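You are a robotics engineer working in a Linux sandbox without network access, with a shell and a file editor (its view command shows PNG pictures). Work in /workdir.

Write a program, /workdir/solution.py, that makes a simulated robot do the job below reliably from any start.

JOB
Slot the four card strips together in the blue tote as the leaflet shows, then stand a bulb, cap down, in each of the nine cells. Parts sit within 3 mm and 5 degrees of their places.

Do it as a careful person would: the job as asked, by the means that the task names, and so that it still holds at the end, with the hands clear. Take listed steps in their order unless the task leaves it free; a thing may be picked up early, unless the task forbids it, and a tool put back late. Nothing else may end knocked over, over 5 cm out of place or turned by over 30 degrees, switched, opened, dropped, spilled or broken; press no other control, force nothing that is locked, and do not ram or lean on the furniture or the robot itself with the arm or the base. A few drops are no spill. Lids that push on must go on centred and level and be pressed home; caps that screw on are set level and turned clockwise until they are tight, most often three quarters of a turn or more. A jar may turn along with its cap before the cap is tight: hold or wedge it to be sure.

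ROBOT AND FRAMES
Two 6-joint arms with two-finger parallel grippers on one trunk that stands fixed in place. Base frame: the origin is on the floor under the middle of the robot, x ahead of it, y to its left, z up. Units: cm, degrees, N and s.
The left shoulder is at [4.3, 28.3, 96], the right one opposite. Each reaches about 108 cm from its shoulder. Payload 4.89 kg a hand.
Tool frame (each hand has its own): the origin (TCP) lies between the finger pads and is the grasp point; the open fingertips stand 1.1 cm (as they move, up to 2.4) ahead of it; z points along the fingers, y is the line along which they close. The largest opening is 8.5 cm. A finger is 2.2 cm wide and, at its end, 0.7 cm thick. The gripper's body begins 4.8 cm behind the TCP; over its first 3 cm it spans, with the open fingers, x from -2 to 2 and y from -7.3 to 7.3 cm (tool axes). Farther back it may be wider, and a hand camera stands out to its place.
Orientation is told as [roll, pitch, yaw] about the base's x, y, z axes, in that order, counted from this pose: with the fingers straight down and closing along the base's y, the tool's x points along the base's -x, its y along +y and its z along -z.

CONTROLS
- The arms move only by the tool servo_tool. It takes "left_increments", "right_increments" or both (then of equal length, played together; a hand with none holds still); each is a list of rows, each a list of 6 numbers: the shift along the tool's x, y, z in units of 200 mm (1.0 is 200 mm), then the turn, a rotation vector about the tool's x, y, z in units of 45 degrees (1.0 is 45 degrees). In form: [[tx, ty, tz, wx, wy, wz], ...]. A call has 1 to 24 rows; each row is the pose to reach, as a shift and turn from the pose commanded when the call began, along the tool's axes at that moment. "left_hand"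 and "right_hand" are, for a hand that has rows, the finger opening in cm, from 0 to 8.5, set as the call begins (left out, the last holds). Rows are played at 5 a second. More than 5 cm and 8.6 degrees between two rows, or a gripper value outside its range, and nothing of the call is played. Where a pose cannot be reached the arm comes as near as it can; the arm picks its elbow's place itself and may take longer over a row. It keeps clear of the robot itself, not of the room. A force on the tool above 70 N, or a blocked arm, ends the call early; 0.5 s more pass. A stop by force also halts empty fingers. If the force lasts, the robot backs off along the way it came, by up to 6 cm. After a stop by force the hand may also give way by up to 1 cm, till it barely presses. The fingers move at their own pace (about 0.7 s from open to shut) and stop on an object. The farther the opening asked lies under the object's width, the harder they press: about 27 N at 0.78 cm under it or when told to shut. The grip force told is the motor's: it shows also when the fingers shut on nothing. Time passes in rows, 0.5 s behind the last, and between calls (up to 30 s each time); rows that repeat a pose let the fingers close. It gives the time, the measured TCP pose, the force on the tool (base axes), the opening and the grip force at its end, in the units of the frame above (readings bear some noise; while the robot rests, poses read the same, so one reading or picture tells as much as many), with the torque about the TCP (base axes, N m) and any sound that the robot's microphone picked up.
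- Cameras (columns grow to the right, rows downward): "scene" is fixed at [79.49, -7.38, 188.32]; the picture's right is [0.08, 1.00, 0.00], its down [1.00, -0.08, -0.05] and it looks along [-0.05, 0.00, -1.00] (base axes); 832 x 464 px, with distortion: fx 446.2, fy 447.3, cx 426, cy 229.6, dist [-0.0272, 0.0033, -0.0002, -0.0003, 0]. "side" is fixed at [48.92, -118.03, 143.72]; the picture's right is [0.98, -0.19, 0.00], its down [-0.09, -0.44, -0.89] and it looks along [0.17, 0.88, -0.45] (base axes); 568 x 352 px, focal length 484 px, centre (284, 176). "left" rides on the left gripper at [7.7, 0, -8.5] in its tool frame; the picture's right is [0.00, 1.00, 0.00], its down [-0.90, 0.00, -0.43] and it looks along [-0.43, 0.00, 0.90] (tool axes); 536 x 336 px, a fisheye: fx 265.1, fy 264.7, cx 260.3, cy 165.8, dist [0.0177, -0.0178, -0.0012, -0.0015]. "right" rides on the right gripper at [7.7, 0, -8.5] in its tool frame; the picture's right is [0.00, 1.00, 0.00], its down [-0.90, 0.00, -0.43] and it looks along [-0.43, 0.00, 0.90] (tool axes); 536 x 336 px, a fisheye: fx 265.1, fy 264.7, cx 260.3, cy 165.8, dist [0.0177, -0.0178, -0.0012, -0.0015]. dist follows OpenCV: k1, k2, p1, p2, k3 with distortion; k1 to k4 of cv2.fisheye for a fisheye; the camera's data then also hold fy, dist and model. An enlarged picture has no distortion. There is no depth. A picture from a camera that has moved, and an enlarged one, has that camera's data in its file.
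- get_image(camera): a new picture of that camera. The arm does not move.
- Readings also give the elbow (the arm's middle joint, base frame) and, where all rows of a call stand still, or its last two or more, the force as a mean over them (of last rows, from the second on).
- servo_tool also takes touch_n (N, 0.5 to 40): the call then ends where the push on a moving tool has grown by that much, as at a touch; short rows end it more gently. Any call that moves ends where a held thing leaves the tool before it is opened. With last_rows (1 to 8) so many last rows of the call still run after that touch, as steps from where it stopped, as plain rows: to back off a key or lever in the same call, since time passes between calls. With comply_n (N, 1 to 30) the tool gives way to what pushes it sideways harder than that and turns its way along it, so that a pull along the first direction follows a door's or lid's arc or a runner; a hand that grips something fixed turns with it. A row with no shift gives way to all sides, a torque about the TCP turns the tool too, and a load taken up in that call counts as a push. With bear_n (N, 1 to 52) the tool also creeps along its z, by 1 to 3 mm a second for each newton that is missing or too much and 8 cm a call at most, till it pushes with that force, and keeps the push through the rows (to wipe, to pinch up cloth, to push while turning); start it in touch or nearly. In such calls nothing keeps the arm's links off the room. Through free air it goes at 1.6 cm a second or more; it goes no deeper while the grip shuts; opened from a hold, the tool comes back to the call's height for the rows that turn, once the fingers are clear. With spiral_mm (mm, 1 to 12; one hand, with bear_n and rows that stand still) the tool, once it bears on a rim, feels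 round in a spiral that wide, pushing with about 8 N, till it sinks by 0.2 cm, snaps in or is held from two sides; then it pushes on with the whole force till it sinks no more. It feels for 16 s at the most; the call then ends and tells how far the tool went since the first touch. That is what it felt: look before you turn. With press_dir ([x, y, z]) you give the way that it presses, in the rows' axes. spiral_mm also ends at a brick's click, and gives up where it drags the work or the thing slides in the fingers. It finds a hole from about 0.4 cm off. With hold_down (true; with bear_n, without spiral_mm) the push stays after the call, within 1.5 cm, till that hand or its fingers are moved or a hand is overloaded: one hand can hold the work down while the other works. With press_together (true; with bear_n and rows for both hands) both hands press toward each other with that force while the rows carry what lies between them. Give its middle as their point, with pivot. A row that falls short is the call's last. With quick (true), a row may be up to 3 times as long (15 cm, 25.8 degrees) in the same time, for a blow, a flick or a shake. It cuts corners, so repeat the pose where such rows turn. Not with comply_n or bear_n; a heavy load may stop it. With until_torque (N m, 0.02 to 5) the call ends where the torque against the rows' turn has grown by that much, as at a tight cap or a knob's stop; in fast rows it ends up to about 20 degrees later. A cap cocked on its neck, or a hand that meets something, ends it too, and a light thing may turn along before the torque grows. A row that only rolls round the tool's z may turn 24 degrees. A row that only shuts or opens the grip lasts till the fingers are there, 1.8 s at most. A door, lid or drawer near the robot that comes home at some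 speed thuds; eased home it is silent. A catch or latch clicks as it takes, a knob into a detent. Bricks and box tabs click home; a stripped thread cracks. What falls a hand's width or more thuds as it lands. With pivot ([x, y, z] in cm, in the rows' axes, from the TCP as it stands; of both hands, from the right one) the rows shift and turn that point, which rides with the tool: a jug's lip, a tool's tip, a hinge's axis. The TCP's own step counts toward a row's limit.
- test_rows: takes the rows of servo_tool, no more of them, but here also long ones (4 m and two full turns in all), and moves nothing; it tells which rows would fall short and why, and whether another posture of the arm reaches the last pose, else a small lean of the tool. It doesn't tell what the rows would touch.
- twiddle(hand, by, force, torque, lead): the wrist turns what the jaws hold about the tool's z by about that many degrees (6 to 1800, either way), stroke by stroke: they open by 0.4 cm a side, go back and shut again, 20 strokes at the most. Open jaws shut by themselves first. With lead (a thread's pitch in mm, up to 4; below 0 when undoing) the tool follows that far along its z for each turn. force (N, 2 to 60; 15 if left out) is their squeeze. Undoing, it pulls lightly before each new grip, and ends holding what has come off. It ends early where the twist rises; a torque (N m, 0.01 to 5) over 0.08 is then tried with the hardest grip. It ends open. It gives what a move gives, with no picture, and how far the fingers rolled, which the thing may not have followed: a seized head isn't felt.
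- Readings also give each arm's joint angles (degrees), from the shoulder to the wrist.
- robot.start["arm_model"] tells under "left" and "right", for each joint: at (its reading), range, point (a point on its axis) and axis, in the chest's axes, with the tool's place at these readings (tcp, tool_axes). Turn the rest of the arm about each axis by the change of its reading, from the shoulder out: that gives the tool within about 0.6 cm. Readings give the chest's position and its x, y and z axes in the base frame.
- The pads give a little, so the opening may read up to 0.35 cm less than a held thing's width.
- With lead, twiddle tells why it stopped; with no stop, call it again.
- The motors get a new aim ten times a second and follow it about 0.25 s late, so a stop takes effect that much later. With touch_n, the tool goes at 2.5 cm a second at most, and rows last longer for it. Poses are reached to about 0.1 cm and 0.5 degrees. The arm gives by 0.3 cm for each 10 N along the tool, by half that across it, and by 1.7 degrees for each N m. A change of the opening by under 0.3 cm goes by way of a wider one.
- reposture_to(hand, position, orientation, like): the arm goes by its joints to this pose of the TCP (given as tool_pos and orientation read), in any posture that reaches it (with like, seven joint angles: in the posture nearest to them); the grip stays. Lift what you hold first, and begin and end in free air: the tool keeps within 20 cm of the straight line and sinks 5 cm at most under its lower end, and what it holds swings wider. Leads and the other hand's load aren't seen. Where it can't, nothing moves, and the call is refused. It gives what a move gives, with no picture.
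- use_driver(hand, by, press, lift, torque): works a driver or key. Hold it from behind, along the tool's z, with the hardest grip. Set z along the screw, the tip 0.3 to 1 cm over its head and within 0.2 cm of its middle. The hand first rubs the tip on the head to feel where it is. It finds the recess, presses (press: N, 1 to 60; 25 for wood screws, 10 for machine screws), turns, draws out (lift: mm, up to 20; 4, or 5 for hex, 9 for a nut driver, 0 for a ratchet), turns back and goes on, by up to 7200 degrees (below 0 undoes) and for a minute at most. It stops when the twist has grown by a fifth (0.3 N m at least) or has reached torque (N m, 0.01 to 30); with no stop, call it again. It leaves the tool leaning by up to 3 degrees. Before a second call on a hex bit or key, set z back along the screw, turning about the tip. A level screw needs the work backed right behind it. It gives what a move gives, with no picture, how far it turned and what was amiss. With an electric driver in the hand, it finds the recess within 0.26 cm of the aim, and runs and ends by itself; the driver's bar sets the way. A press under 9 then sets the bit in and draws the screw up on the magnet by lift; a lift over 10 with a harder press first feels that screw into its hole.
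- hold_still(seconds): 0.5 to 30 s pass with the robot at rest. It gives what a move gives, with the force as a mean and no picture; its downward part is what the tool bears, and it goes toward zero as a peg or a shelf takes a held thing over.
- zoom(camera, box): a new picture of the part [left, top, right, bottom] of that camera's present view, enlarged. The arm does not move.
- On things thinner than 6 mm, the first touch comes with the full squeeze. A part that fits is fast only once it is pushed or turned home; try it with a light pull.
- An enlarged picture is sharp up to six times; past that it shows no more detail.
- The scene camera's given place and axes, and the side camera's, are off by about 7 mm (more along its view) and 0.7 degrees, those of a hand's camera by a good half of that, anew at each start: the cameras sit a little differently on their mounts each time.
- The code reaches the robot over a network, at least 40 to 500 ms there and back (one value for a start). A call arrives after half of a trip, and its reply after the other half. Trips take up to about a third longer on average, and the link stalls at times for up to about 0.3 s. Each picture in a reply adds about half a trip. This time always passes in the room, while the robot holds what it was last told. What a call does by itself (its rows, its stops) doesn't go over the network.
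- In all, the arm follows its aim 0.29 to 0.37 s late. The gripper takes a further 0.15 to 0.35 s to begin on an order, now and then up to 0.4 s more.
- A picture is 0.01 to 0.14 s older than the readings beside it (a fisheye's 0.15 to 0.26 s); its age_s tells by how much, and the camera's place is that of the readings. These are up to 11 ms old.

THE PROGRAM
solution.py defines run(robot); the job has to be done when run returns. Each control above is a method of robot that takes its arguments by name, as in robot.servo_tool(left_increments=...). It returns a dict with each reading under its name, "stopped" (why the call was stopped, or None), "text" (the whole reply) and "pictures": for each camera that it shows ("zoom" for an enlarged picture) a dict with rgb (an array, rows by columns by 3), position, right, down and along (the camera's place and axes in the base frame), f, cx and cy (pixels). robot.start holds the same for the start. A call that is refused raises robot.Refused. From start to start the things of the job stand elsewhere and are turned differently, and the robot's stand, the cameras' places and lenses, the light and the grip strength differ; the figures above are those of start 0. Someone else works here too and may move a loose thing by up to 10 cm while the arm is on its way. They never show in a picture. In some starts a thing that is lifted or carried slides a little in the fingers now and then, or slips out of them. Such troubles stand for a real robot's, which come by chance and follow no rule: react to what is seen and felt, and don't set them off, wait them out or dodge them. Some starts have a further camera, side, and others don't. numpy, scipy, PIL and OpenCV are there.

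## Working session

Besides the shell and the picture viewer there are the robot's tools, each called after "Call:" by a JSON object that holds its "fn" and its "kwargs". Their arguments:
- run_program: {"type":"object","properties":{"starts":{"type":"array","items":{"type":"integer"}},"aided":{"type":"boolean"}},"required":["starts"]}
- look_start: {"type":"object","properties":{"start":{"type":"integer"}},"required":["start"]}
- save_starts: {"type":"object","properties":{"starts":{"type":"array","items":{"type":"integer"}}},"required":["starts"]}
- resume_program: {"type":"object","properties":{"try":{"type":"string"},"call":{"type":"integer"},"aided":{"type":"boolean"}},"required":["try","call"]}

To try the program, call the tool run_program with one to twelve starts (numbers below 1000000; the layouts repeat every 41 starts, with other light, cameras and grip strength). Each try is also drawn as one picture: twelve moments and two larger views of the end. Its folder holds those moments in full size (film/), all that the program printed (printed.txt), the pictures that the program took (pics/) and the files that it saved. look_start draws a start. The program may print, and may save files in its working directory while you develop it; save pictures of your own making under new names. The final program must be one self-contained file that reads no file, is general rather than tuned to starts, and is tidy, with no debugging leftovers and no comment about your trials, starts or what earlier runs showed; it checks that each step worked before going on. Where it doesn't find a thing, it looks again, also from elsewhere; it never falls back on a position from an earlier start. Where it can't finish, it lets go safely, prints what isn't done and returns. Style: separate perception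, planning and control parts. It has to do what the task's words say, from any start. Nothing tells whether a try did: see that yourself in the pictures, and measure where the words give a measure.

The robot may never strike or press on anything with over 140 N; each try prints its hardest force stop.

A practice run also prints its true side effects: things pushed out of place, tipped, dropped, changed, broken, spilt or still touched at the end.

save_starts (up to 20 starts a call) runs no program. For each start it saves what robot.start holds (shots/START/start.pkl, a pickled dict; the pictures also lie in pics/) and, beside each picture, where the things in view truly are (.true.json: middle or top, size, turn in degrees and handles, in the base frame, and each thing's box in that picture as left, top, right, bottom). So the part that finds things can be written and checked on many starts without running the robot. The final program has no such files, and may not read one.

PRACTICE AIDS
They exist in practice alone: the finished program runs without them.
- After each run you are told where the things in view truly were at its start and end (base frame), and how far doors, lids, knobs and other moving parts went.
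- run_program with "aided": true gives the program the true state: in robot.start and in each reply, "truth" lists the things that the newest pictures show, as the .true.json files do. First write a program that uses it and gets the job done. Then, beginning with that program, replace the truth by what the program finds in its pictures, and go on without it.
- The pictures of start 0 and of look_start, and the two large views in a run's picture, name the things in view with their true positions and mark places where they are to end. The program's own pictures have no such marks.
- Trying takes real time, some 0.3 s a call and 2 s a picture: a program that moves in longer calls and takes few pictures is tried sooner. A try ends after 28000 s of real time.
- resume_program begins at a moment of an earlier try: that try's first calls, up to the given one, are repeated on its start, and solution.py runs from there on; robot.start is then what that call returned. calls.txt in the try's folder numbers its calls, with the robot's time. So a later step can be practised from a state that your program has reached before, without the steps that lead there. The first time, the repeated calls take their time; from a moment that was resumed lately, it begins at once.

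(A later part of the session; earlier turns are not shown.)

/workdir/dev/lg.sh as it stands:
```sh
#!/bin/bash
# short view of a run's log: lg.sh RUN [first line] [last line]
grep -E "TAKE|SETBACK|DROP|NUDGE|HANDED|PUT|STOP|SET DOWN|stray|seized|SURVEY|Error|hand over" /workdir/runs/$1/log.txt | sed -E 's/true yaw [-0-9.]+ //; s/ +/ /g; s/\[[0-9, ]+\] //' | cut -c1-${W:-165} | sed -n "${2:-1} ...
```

Call:
{"fn": "run_program", "kwargs": {"starts": [2,26,21,16,17,18,19,20], "aided": true}}

```text
start 2: the program ran to its end; ended at 708 s after 318 calls; force stops 0; side effects: none; picture: runs/015_start2/film.png
truly, at the start (base frame, cm): divider tote middle [79.6, 4.8, 76.8], turned -14.0 degrees; white partition strip middle [83.4, 43.9, 78.1], turned -16.0 degrees; brown partition strip middle [81.9, 39.1, 78.1], turned -16.0 degrees; white partition strip middle [80.5, 34.3, 78.1], turned -16.0 degrees; brown partition strip middle [79.1, 29.5, 78.1], turned -16.0 degrees; pearl bulb middle [91.7, -47.2, 78.4], turned 9.0 degrees; pearl bulb middle [98.4, -19.2, 78.4], turned -56.0 degrees; pearl bulb middle [110.7, -27.1, 78.4], turned -86.0 degrees; pearl bulb middle [85.9, -15.7, 79.0], turned 90.0 degrees; pearl bulb middle [82.5, -25.5, 79.0], turned 58.0 degrees; pearl bulb middle [73.4, -44.9, 78.4], turned -22.0 degrees; pearl bulb middle [65.6, -31.0, 78.4], turned 60.0 degrees; pearl bulb middle [67.3, -20.2, 76.0], turned 96.0 degrees; pearl bulb middle [83.6, -44.1, 78.4], turned 45.0 degrees; bulb carrier middle [82.5, -25.5, 75.4], turned -90.0 degrees
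truly, at the end (base frame, cm): divider tote middle [79.8, 4.7, 76.8], turned -14.0 degrees; white partition strip middle [79.0, 1.1, 77.7], turned -14.0 degrees; brown partition strip middle [83.7, 3.7, 77.7], turned -104.0 degrees; white partition strip middle [80.8, 8.3, 77.7], turned -14.0 degrees; brown partition strip middle [75.9, 5.7, 77.7], turned -104.0 degrees; pearl bulb middle [81.6, 12.0, 78.8], turned 127.0 degrees; pearl bulb middle [87.6, 2.7, 78.8], turned 2.0 degrees; pearl bulb middle [85.8, -4.5, 78.8], turned 13.0 degrees; pearl bulb middle [73.9, 13.9, 78.8], turned 120.0 degrees; pearl bulb middle [79.8, 4.7, 78.8], turned 76.0 degrees; pearl bulb middle [72.1, 6.7, 78.8], turned 92.0 degrees; pearl bulb middle [70.3, -0.5, 78.8], turned -92.0 degrees; pearl bulb middle [89.4, 10.0, 78.8], turned -11.0 degrees; pearl bulb middle [78.0, -2.5, 78.8], turned 164.0 degrees
Done: four strips and nine bulbs are in the tote.
calls 318 t 708

start 26: the program ran to its end; ended at 759 s after 311 calls; force stops 0; side effects: none; picture: runs/015_start26/film.png
truly, at the start (base frame, cm): divider tote middle [86.4, 15.7, 76.8], turned -83.0 degrees; white partition strip middle [84.6, 51.3, 78.1], turned 10.0 degrees; brown partition strip middle [85.5, 46.4, 78.1], turned 10.0 degrees; white partition strip middle [86.4, 41.5, 78.1], turned 10.0 degrees; brown partition strip middle [87.2, 36.6, 78.1], turned 10.0 degrees; pearl bulb middle [65.4, 0.1, 78.4], turned 91.0 degrees; pearl bulb middle [108.1, -17.2, 78.4], turned 146.0 degrees; pearl bulb middle [91.0, -23.9, 79.0], turned -15.0 degrees; pearl bulb middle [82.7, -8.0, 79.0], turned 22.0 degrees; pearl bulb middle [77.7, -18.6, 79.0], turned -2.0 degrees; pearl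 bulb middle [104.7, -25.6, 78.4], turned -97.0 degrees; pearl bulb middle [68.1, 17.1, 78.4], turned -134.0 degrees; pearl bulb middle [66.2, -17.0, 78.4], turned -133.0 degrees; pearl bulb middle [71.8, -32.8, 76.0], turned -44.0 degrees; bulb carrier middle [82.9, -16.0, 75.4], turned -89.0 degrees; strip holder middle [85.9, 44.0, 75.3], turned -80.0 degrees
truly, at the end (base frame, cm): divider tote middle [86.4, 15.8, 76.8], turned -83.0 degrees; white partition strip middle [90.0, 16.2, 77.7], turned -83.0 degrees; brown partition strip middle [86.9, 11.8, 77.7], turned 7.0 degrees; white partition strip middle [82.7, 15.3, 77.7], turned -83.0 degrees; brown partition strip middle [85.8, 19.7, 77.7], turned 7.0 degrees; pearl bulb middle [79.1, 14.8, 78.8], turned 101.0 degrees; pearl bulb middle [78.0, 22.9, 78.8], turned -155.0 degrees; pearl bulb middle [87.3, 7.9, 78.8], turned 30.0 degrees; pearl bulb middle [93.7, 16.7, 78.8], turned -9.0 degrees; pearl bulb middle [85.3, 23.6, 78.8], turned 57.0 degrees; pearl bulb middle [86.3, 15.9, 78.8], turned -62.0 degrees; pearl bulb middle [92.7, 24.7, 78.8], turned -89.0 degrees; pearl bulb middle [79.9, 6.9, 78.8], turned -158.0 degrees; pearl bulb middle [94.7, 8.7, 78.8], turned 56.0 degrees
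Done: four strips and nine bulbs are in the tote.
calls 311 t 759

start 21: the program ran to its end; ended at 665 s after 303 calls; force stops 0; side effects: none; picture: runs/015_start21/film.png
truly, at the start (base frame, cm): divider tote middle [87.1, -1.2, 76.8], turned -11.0 degrees; white partition strip middle [87.8, 36.7, 78.1], turned -14.0 degrees; brown partition strip middle [86.6, 31.9, 78.1], turned -14.0 degrees; white partition strip middle [85.4, 27.0, 78.1], turned -14.0 degrees; brown partition strip middle [84.2, 22.2, 78.1], turned -14.0 degrees; pearl bulb middle [95.5, -22.5, 79.0], turned -90.0 degrees; pearl bulb middle [106.7, -22.8, 78.4], turned -90.0 degrees; pearl bulb middle [82.6, -47.8, 78.4], turned 32.0 degrees; pearl bulb middle [87.5, -22.5, 79.0], turned 21.0 degrees; pearl bulb middle [87.5, -30.5, 79.0], turned 58.0 degrees; pearl bulb middle [109.0, -32.5, 78.4], turned -39.0 degrees; pearl bulb middle [71.1, -33.1, 78.4], turned -37.0 degrees; pearl bulb middle [71.5, -20.7, 78.4], turned 124.0 degrees; pearl bulb middle [73.7, -49.0, 78.4], turned -172.0 degrees
truly, at the end (base frame, cm): divider tote middle [86.9, -1.2, 76.8], turned -11.0 degrees; white partition strip middle [86.2, -4.8, 77.7], turned -11.0 degrees; brown partition strip middle [83.0, -0.4, 77.7], turned -101.0 degrees; white partition strip middle [87.6, 2.4, 77.7], turned -11.0 degrees; brown partition strip middle [90.9, -1.9, 77.7], turned 79.0 degrees; pearl bulb middle [88.2, 6.0, 78.8], turned -69.0 degrees; pearl bulb middle [94.7, -2.6, 78.8], turned -69.0 degrees; pearl bulb middle [80.5, 7.6, 78.8], turned 149.0 degrees; pearl bulb middle [93.4, -10.0, 78.8], turned -173.0 degrees; pearl bulb middle [86.9, -1.3, 78.8], turned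 -106.0 degrees; pearl bulb middle [96.1, 4.6, 78.8], turned -8.0 degrees; pearl bulb middle [77.7, -6.9, 78.8], turned 50.0 degrees; pearl bulb middle [85.6, -8.4, 78.8], turned -144.0 degrees; pearl bulb middle [79.0, 0.4, 78.8], turned -64.0 degrees
Done: four strips and nine bulbs are in the tote.
calls 303 t 664

start 16: the program ran to its end; ended at 794 s after 326 calls; force stops 0; side effects: none; picture: runs/015_start16/film.png
truly, at the start (base frame, cm): divider tote middle [74.2, 0.7, 76.8], turned -92.0 degrees; white partition strip middle [70.5, 37.8, 78.1], turned 18.0 degrees; brown partition strip middle [72.0, 33.1, 78.1], turned 18.0 degrees; white partition strip middle [73.6, 28.3, 78.1], turned 18.0 degrees; brown partition strip middle [75.1, 23.6, 78.1], turned 18.0 degrees; pearl bulb middle [82.9, -48.3, 78.4], turned 175.0 degrees; pearl bulb middle [80.8, -34.0, 79.0], turned 24.0 degrees; pearl bulb middle [100.1, -26.2, 78.4], turned -173.0 degrees; pearl bulb middle [54.8, -20.9, 78.4], turned -97.0 degrees; pearl bulb middle [70.2, -47.7, 78.4], turned -124.0 degrees; pearl bulb middle [55.8, -28.9, 78.4], turned -43.0 degrees; pearl bulb middle [78.6, -17.4, 78.4], turned 77.0 degrees; pearl bulb middle [55.6, -46.8, 78.4], turned -47.0 degrees; pearl bulb middle [55.8, -10.4, 78.4], turned -30.0 degrees; bulb carrier middle [72.5, -30.5, 75.4], turned -90.0 degrees; strip holder middle [72.8, 30.7, 75.3], turned -72.0 degrees
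truly, at the end (base frame, cm): divider tote middle [74.5, 0.7, 76.8], turned -92.0 degrees; white partition strip middle [78.2, 0.6, 77.7], turned -92.0 degrees; brown partition strip middle [74.4, -3.3, 77.7], turned -2.0 degrees; white partition strip middle [70.8, 0.8, 77.7], turned -92.0 degrees; brown partition strip middle [74.6, 4.7, 77.7], turned -2.0 degrees; pearl bulb middle [81.9, 0.5, 78.8], turned 126.0 degrees; pearl bulb middle [81.6, -7.6, 78.8], turned 165.0 degrees; pearl bulb middle [82.0, 8.4, 78.8], turned -147.0 degrees; pearl bulb middle [74.2, -7.2, 78.8], turned 4.0 degrees; pearl bulb middle [74.4, 0.7, 78.8], turned -117.0 degrees; pearl bulb middle [67.1, 0.8, 78.8], turned 108.0 degrees; pearl bulb middle [74.8, 8.8, 78.8], turned 138.0 degrees; pearl bulb middle [66.8, -7.0, 78.8], turned 24.0 degrees; pearl bulb middle [67.3, 8.9, 78.8], turned 6.0 degrees
Setback: the left arm stopped: it fell short.
Done: four strips and nine bulbs are in the tote.
calls 326 t 793

start 17: the program ran to its end; ended at 902 s after 347 calls; force stops 0; side effects: none; picture: runs/015_start17/film.png
truly, at the start (base frame, cm): divider tote middle [75.1, 13.5, 76.8], turned -172.0 degrees; white partition strip middle [78.5, 53.1, 78.1], turned 8.0 degrees; brown partition strip middle [79.2, 48.1, 78.1], turned 8.0 degrees; white partition strip middle [79.8, 43.2, 78.1], turned 8.0 degrees; brown partition strip middle [80.5, 38.2, 78.1], turned 8.0 degrees; pearl bulb middle [67.9, -5.1, 79.0], turned 66.0 degrees; pearl bulb middle [80.5, -15.5, 79.0], turned -53.0 degrees; pearl bulb middle [53.5, -14.3, 78.4], turned -146.0 degrees; pearl bulb middle [55.7, 10.0, 78.4], turned -117.0 degrees; pearl bulb middle [68.6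, -34.9, 78.4], turned -59.0 degrees; pearl bulb middle [95.7, -28.0, 78.4], turned -10.0 degrees; pearl bulb middle [57.1, -4.2, 78.4], turned 165.0 degrees; pearl bulb middle [96.4, -13.5, 78.4], turned -80.0 degrees; pearl bulb middle [55.8, -33.7, 78.4], turned 121.0 degrees; bulb carrier middle [72.5, -15.5, 75.4], turned -90.0 degrees; strip holder middle [79.5, 45.6, 75.3], turned -82.0 degrees
truly, at the end (base frame, cm): divider tote middle [75.3, 13.6, 76.8], turned -172.0 degrees; white partition strip middle [75.9, 10.0, 77.7], turned 8.0 degrees; brown partition strip middle [79.3, 14.3, 77.7], turned -82.0 degrees; white partition strip middle [74.9, 17.4, 77.7], turned 8.0 degrees; brown partition strip middle [71.4, 13.2, 77.7], turned -82.0 degrees; pearl bulb middle [84.2, 7.4, 78.8], turned -152.0 degrees; pearl bulb middle [74.3, 21.1, 78.8], turned 122.0 degrees; pearl bulb middle [67.4, 12.6, 78.8], turned 105.0 degrees; pearl bulb middle [75.4, 13.6, 78.8], turned -77.0 degrees; pearl bulb middle [76.3, 6.4, 78.8], turned 82.0 degrees; pearl bulb middle [83.2, 14.8, 78.8], turned 126.0 degrees; pearl bulb middle [66.5, 19.9, 78.8], turned 121.0 degrees; pearl bulb middle [82.3, 22.1, 78.8], turned 6.0 degrees; pearl bulb middle [68.4, 5.2, 78.8], turned -4.0 degrees
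Setback: the left hand lost what it held.
Done: four strips and nine bulbs are in the tote.
calls 347 t 902

start 18: the program ran to its end; ended at 794 s after 344 calls; force stops 0; side effects: none; picture: runs/015_start18/film.png
truly, at the start (base frame, cm): divider tote middle [75.8, -0.7, 76.8], turned -99.0 degrees; white partition strip middle [85.7, 37.4, 78.1], turned -5.0 degrees; brown partition strip middle [85.2, 32.4, 78.1], turned -5.0 degrees; white partition strip middle [84.8, 27.4, 78.1], turned -5.0 degrees; brown partition strip middle [84.4, 22.5, 78.1], turned -5.0 degrees; pearl bulb middle [88.0, -19.9, 76.0], turned -11.0 degrees; pearl bulb middle [56.2, -8.1, 78.4], turned 12.0 degrees; pearl bulb middle [67.7, -23.3, 79.0], turned 91.0 degrees; pearl bulb middle [57.6, -27.3, 78.4], turned 62.0 degrees; pearl bulb middle [76.4, -33.1, 79.0], turned -177.0 degrees; pearl bulb middle [85.2, -50.8, 78.4], turned 15.0 degrees; pearl bulb middle [88.3, -30.3, 78.4], turned 100.0 degrees; pearl bulb middle [62.6, -49.5, 78.4], turned -32.0 degrees; pearl bulb middle [59.9, -39.3, 78.4], turned -82.0 degrees; bulb carrier middle [72.5, -30.5, 75.4], turned -90.0 degrees
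truly, at the end (base frame, cm): divider tote middle [76.0, -0.8, 76.8], turned -99.0 degrees; white partition strip middle [79.6, -1.3, 77.7], turned -99.0 degrees; brown partition strip middle [75.4, -4.7, 77.7], turned -9.0 degrees; white partition strip middle [72.3, -0.2, 77.7], turned -99.0 degrees; brown partition strip middle [76.5, 3.2, 77.7], turned -9.0 degrees; pearl bulb middle [67.4, -7.6, 78.8], turned 28.0 degrees; pearl bulb middle [69.9, 8.4, 78.8], turned 42.0 degrees; pearl bulb middle [82.0, -9.7, 78.8], turned -109.0 degrees; pearl bulb middle [68.7, 0.4, 78.8], turned 96.0 degrees; pearl bulb middle [77.3, 7.1, 78.8], turned 136.0 degrees; pearl bulb middle [83.3, -2.0, 78.8], turned 49.0 degrees; pearl bulb middle [84.5, 5.9, 78.8], turned 125.0 degrees; pearl bulb middle [76.0, -0.7, 78.8], turned -3.0 degrees; pearl bulb middle [74.7, -8.7, 78.8], turned -52.0 degrees
Done: four strips and nine bulbs are in the tote.
calls 344 t 794

start 19: the program ran to its end; ended at 844 s after 368 calls; force stops 0; side effects: none; picture: runs/015_start19/film.png
truly, at the start (base frame, cm): divider tote middle [71.5, 13.5, 76.8], turned -81.0 degrees; white partition strip middle [62.4, 48.3, 78.1], turned 3.0 degrees; brown partition strip middle [62.7, 43.3, 78.1], turned 3.0 degrees; white partition strip middle [62.9, 38.3, 78.1], turned 3.0 degrees; brown partition strip middle [63.2, 33.3, 78.1], turned 3.0 degrees; pearl bulb middle [69.0, -33.9, 78.4], turned 93.0 degrees; pearl bulb middle [89.5, -24.5, 78.4], turned 0.0 degrees; pearl bulb middle [51.8, -26.0, 78.4], turned 50.0 degrees; pearl bulb middle [84.0, -15.8, 78.4], turned 121.0 degrees; pearl bulb middle [50.8, -7.9, 78.4], turned 90.0 degrees; pearl bulb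 middle [84.4, -6.2, 78.4], turned 42.0 degrees; pearl bulb middle [51.0, -1.0, 78.4], turned -172.0 degrees; pearl bulb middle [70.2, -18.8, 79.0], turned -149.0 degrees; pearl bulb middle [53.7, -35.5, 78.4], turned -83.0 degrees; bulb carrier middle [67.5, -15.5, 75.4], turned -90.0 degrees; strip holder middle [62.8, 40.8, 75.3], turned -87.0 degrees
truly, at the end (base frame, cm): divider tote middle [71.6, 13.6, 76.8], turned -81.0 degrees; white partition strip middle [75.2, 14.2, 77.7], turned -81.0 degrees; brown partition strip middle [72.2, 9.6, 77.7], turned 10.0 degrees; white partition strip middle [67.9, 13.0, 77.7], turned -81.0 degrees; brown partition strip middle [71.0, 17.5, 77.7], turned 10.0 degrees; pearl bulb middle [80.1, 6.9, 78.8], turned -141.0 degrees; pearl bulb middle [77.6, 22.6, 78.8], turned 88.0 degrees; pearl bulb middle [72.9, 5.7, 78.8], turned 98.0 degrees; pearl bulb middle [79.0, 14.8, 78.8], turned -112.0 degrees; pearl bulb middle [63.1, 20.3, 78.8], turned 142.0 degrees; pearl bulb middle [65.6, 4.5, 78.8], turned 146.0 degrees; pearl bulb middle [71.5, 13.6, 78.8], turned 172.0 degrees; pearl bulb middle [70.3, 21.5, 78.8], turned 80.0 degrees; pearl bulb middle [64.2, 12.4, 78.8], turned 64.0 degrees; strip holder middle [62.8, 40.7, 75.3], turned -87.0 degrees
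Setback: the fingers did not get hold.
Setback: the left arm stopped: it fell short.
Done: four strips and nine bulbs are in the tote.
calls 368 t 844

start 20: the program ran to its end; ended at 1250 s after 519 calls; force stops 0; side effects: bulk bulb is still touched; picture: runs/015_start20/film.png
truly, at the start (base frame, cm): divider tote middle [80.7, -0.2, 76.8], turned 87.0 degrees; white partition strip middle [83.2, 31.7, 78.1], turned -2.0 degrees; brown partition strip middle [83.0, 26.7, 78.1], turned -2.0 degrees; white partition strip middle [82.9, 21.7, 78.1], turned -2.0 degrees; brown partition strip middle [82.7, 16.7, 78.1], turned -2.0 degrees; pearl bulb middle [70.0, -48.8, 78.4], turned -41.0 degrees; pearl bulb middle [101.0, -30.5, 78.4], turned -167.0 degrees; pearl bulb middle [65.3, -30.0, 78.4], turned 0.0 degrees; pearl bulb middle [78.2, -48.6, 78.4], turned 77.0 degrees; pearl bulb middle [90.6, -51.2, 78.4], turned 153.0 degrees; pearl bulb middle [92.6, -17.8, 78.4], turned 178.0 degrees; pearl bulb middle [72.5, -16.4, 77.0], turned -77.0 degrees; pearl bulb middle [83.0, -27.3, 79.0], turned -155.0 degrees; pearl bulb middle [86.3, -38.3, 79.0], turned 33.0 degrees; strip holder middle [82.9, 24.2, 75.3], turned -92.0 degrees; bulb carrier middle [82.5, -30.5, 75.4], turned -90.0 degrees
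truly, at the end (base frame, cm): divider tote middle [80.6, 0.0, 76.8], turned 87.0 degrees; white partition strip middle [84.3, -0.2, 77.7], turned -93.0 degrees; brown partition strip middle [80.4, -3.9, 77.7], turned -3.0 degrees; white partition strip middle [76.9, 0.2, 77.7], turned -93.0 degrees; brown partition strip middle [80.8, 4.0, 77.7], turned -3.0 degrees; pearl bulb middle [80.1, -8.0, 78.8], turned -7.0 degrees; pearl bulb middle [88.5, 7.5, 78.8], turned -92.0 degrees; pearl bulb middle [73.3, 0.3, 78.8], turned -141.0 degrees; pearl bulb middle [73.6, 8.4, 78.8], turned -149.0 degrees; pearl bulb middle [81.0, 7.9, 78.8], turned -33.0 degrees; pearl bulb middle [87.9, -0.4, 78.8], turned 178.0 degrees; pearl bulb middle [72.8, -7.1, 87.8], turned -95.0 degrees; pearl bulb middle [80.7, 0.0, 78.8], turned -111.0 degrees; pearl bulb middle [87.7, -8.3, 78.8], turned -8.0 degrees; bulb carrier middle [82.5, -30.5, 75.4], turned -90.0 degrees; strip holder middle [82.9, 24.2, 75.3], turned -92.0 degrees
Setback: the held thing was not seen clearly.
Setback: the fingers did not get hold.
Setback: the bulb does not go into its place.
Setback: the left arm stopped: it fell short.
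Setback: the bulb does not go into its place.
STOP real time cap
calls 519 t 1250
```

```bash
cd /workdir; for s in 16 17 19; do echo == $s; grep -n -B6 -A1 SETBACK runs/015_start$s/log.txt | cut -c1-200; done; echo == 20; dev/lg.sh 015_start20
```

```text
== 16
306-251  593.0 PUT bulb 7
307-251  593.0 TAKE right Bulb [ 55.88 -29.03  80.35] yaw 0.0 tilt 0.0 err [ 0.08 -0.13 -0.02] true yaw -43.0 tilt 0 [0.   0.   1.25] tool tilt 0 lean 0 open 6.5
308-254  598.8    fit still_there Globe 0.88 [ 0.01  0.09 -0.05 -0.   -0.   -0.  ]
309-254  598.8   there True Bulb [ 55.89 -28.94  80.3 ] yaw 0.0 tilt 0.0 err [ 0.09 -0.04 -0.07] true yaw -43.0 tilt 0
310-256  603.9    follow right free left [-0.12 -0.02 -0.11] F [ 0.8 -0.9  0.1]
311-257  605.9   seized 4.83
312:259  611.7 SETBACK in follow the left arm stopped: it fell short
313-266  626.4    fit locate_tote Tote 0.92 [-0.07 -0.03  0.   -0.   -0.   -0.01]
== 17
48- 53  160.0 PUT strip [('white', -1)]
49- 53  160.0 TAKE left white [79.85 43.12 78.07] yaw 7.9 tilt 0.2 err [ 0.05 -0.08 -0.03] true yaw 8.0 tilt 0 [0.   0.   2.38] tool tilt 0 lean 0 open 3.0
50- 56  166.6    fit still_there Strip 1.00 [-0.   -0.04 -0.01  0.02 -0.   -0.05]
51- 56  166.6   there True white [79.85 43.07 78.06] yaw 7.9 tilt 0.2 err [ 0.05 -0.13 -0.04] true yaw 8.0 tilt 0
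52- 58  172.3    follow left free left [0.05 0.   0.06] F [-0.8  1.1 -0.9]
53- 59  174.2   seized 0.28
54: 61  178.6 SETBACK in follow the left hand lost what it held
55- 69  200.5    fit locate_tote Tote 0.97 [ 0.16 -0.03 -0.    0.    0.    0.07]
== 19
119-112  265.5    fit is_home Strip 0.87 [ 0.03 -0.03  0.03  0.04 -0.22  0.04]
120-112  265.5 PUT strip [('brown', -1), ('brown', 1), ('white', -1), ('white', 1)]
121-112  265.5 TAKE left Bulb [84.59 -6.2  80.35] yaw 0.0 tilt 0.0 err [ 0.19 -0.   -0.02] true yaw 42.0 tilt 0 [-0.14  0.17  1.23] tool tilt 10 lean 10 open 6.5
122-116  275.8    fit still_there Globe 0.90 [-0.08  0.   -0.05 -0.   -0.   -0.  ]
123-116  275.8   there True Bulb [84.51 -6.2  80.3 ] yaw 0.0 tilt 0.0 err [ 0.11  0.   -0.07] true yaw 42.0 tilt 0
124-118  280.6    follow left free left [ 0.01 -0.02 -0.1 ] F [-0.7  0.6 -0.3]
125:120  283.6 SETBACK in seize the fingers did not get hold
126-129  303.8    fit locate_tote Tote 0.99 [ 0.07 -0.14 -0.   -0.    0.   -0.13]
--
357-305  689.3 closer Bulb [86.82 -8.86 76.41] yaw 38.5 tilt 76.1 err [ 0.22  0.04 -0.06] true yaw 41.0 tilt 79
358-305  689.3 TAKE right Bulb [86.82 -8.86 76.41] yaw 38.5 tilt 76.1 err [ 0.22  0.04 -0.06] true yaw 41.0 tilt 79 [-0.16  0.91  0.84] tool tilt 29 lean 48 open 6.5
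359-308  697.0    fit still_there Globe 0.98 [-0.08  0.03 -0.02 -0.   -0.   -0.  ]
360-308  697.0   there True Bulb [86.74 -8.83 76.39] yaw 38.5 tilt 76.1 err [ 0.14  0.07 -0.09] true yaw 41.0 tilt 79
361-310  701.9    follow right free left [-0.04  0.01 -0.06] F [ 0.2  0.2 -1. ]
362-311  703.5   seized 4.83
363:315  719.2 SETBACK in follow the left arm stopped: it fell short
364-321  730.8    fit locate_tote Tote 0.88 [-0.08 -0.02  0.   -0.   -0.    0.01]
== 20
 32 94.5 SURVEY grooves [] cells 0 bulbs 9 strips 4
 32 94.5 TAKE left white [83.29 31.58 78.1 ] yaw -2.0 tilt 0.2 err [ 0.09 -0.12 -0. ] tilt 0 [0. 0. 2.38] tool tilt 0 lean 0 open 3.0
 38 116.8 seized 0.28
 53 154.0 PUT strip [('white', -1)]
 53 154.0 TAKE left white [82.95 21.55 78.09] yaw -2.0 tilt 0.4 err [ 0.05 -0.15 -0.01] tilt 0 [0. 0. 2.38] tool tilt 0 lean 0 open 3.0
 59 168.2 seized 0.28
 74 204.2 PUT strip [('white', -1), ('white', 1)]
 74 204.2 TAKE left brown [83.15 26.59 78.07] yaw -2.0 tilt 0.0 err [ 0.15 -0.11 -0.03] tilt 0 [0. 0. 1.73] tool tilt 0 lean 0 open 3.0
 80 218.4 seized 0.29
 85 235.7 SETBACK in check_load the held thing was not seen clearly
 90 249.1 SURVEY grooves [('white', -1), ('white', 1)] cells 0 bulbs 9 strips 1
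103 274.5 PUT strip [('brown', -1), ('white', -1), ('white', 1)]
126 337.3 SURVEY grooves [('brown', -1), ('white', -1), ('white', 1)] cells 0 bulbs 9 strips 1
126 337.3 TAKE left brown [82.77 16.57 78.1 ] yaw -2.0 tilt 0.1 err [ 0.07 -0.13 0. ] tilt 0 [0. 0. 1.73] tool tilt 0 lean 0 open 3.0
132 359.8 seized 0.28
146 389.5 PUT strip [('brown', -1), ('brown', 1), ('white', -1), ('white', 1)]
146 389.5 TAKE right Bulb [101.05 -30.68 80.35] yaw 0.0 tilt 0.0 err [ 0.05 -0.18 -0.02] tilt 0 [-0.33 0.27 1.17] tool tilt 20 lean 20 open 6.5
152 404.3 seized 4.83
168 447.6 PUT bulb 1
168 447.6 TAKE right Bulb [ 92.68 -18.02 80.35] yaw 0.0 tilt 0.0 err [ 0.08 -0.22 -0.02] tilt 0 [-0.17 -0.14 1.23] tool tilt 10 lean 10 open 6.5
174 460.8 seized 4.85
185 483.3 PUT bulb 2
185 483.3 TAKE right Bulb [ 90.54 -51.28 80.35] yaw 0.0 tilt 0.0 err [-0.06 -0.08 -0.02] tilt 0 [0. 0.22 1.23] tool tilt 10 lean 10 open 6.5
192 499.3 SETBACK in seize the fingers did not get hold
207 534.8 SURVEY grooves [('brown', -1), ('brown', 1), ('white', -1), ('white', 1)] cells 2 bulbs 7 strips 0
211 553.2 TAKE right Bulb [ 87.42 -55.51 76.51] yaw -36.9 tilt 76.7 err [ 0.07 -0.18 0.06] tilt 78 [0. 0.43 1.17] tool tilt 57 lean 20 open 6.5
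218 570.4 seized 4.87
231 601.8 PUT bulb 3
231 601.8 TAKE right Bulb [ 86.35 -38.49 80.95] yaw 0.0 tilt 0.0 err [ 0.05 -0.19 -0.02] tilt 0 [0. 0. 1.25] tool tilt 0 lean 0 open 6.5
237 615.8 seized 4.82
249 642.8 PUT bulb 4
249 642.8 TAKE right Bulb [ 83.01 -27.51 80.95] yaw 0.0 tilt 0.0 err [ 0.01 -0.21 -0.02] tilt 0 [0. 0. 1.25] tool tilt 0 lean 0 open 6.5
255 656.2 seized 4.85
270 692.6 PUT bulb 5
270 692.6 TAKE right Bulb [ 78.2 -48.69 80.35] yaw 0.0 tilt 0.0 err [-0. -0.09 -0.02] tilt 0 [0. 0. 1.25] tool tilt 0 lean 0 open 6.5
276 706.8 seized 4.85
290 742.8 PUT bulb 6
290 742.8 TAKE right Bulb [ 70.03 -48.93 80.35] yaw 0.0 tilt 0.0 err [ 0.03 -0.13 -0.02] tilt 0 [0. 0. 1.25] tool tilt 0 lean 0 open 6.5
296 758.3 seized 4.83
308 785.5 PUT bulb 7
308 785.5 TAKE right Bulb [ 65.32 -30.05 80.35] yaw 0.0 tilt 0.0 err [ 0.02 -0.05 -0.02] tilt 0 [0. 0. 1.25] tool tilt 0 lean 0 open 6.5
314 798.6 seized 4.84
332 840.5 PUT bulb 8
338 857.7 TAKE right Bulb [ 72.51 -14.5 77.19] yaw -175.6 tilt 87.9 err [ 0.17 -0.16 0.52] tilt 72 [0.59 1.02 0.43] tool tilt 34 lean 70 open 6.5
344 876.5 seized 4.84
424 1051.7 SETBACK in put_bulb the bulb does not go into its place
430 1065.7 SURVEY grooves [('brown', -1), ('brown', 1), ('white', -1), ('white', 1)] cells 8 bulbs 0 strips 0
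448 1106.1 SETBACK in follow the left arm stopped: it fell short
454 1117.3 SURVEY grooves [('brown', -1), ('brown', 1), ('white', -1), ('white', 1)] cells 8 bulbs 0 strips 0
519 1249.7 SETBACK in put_bulb the bulb does not go into its place
519 1249.7 STOP real time cap
```

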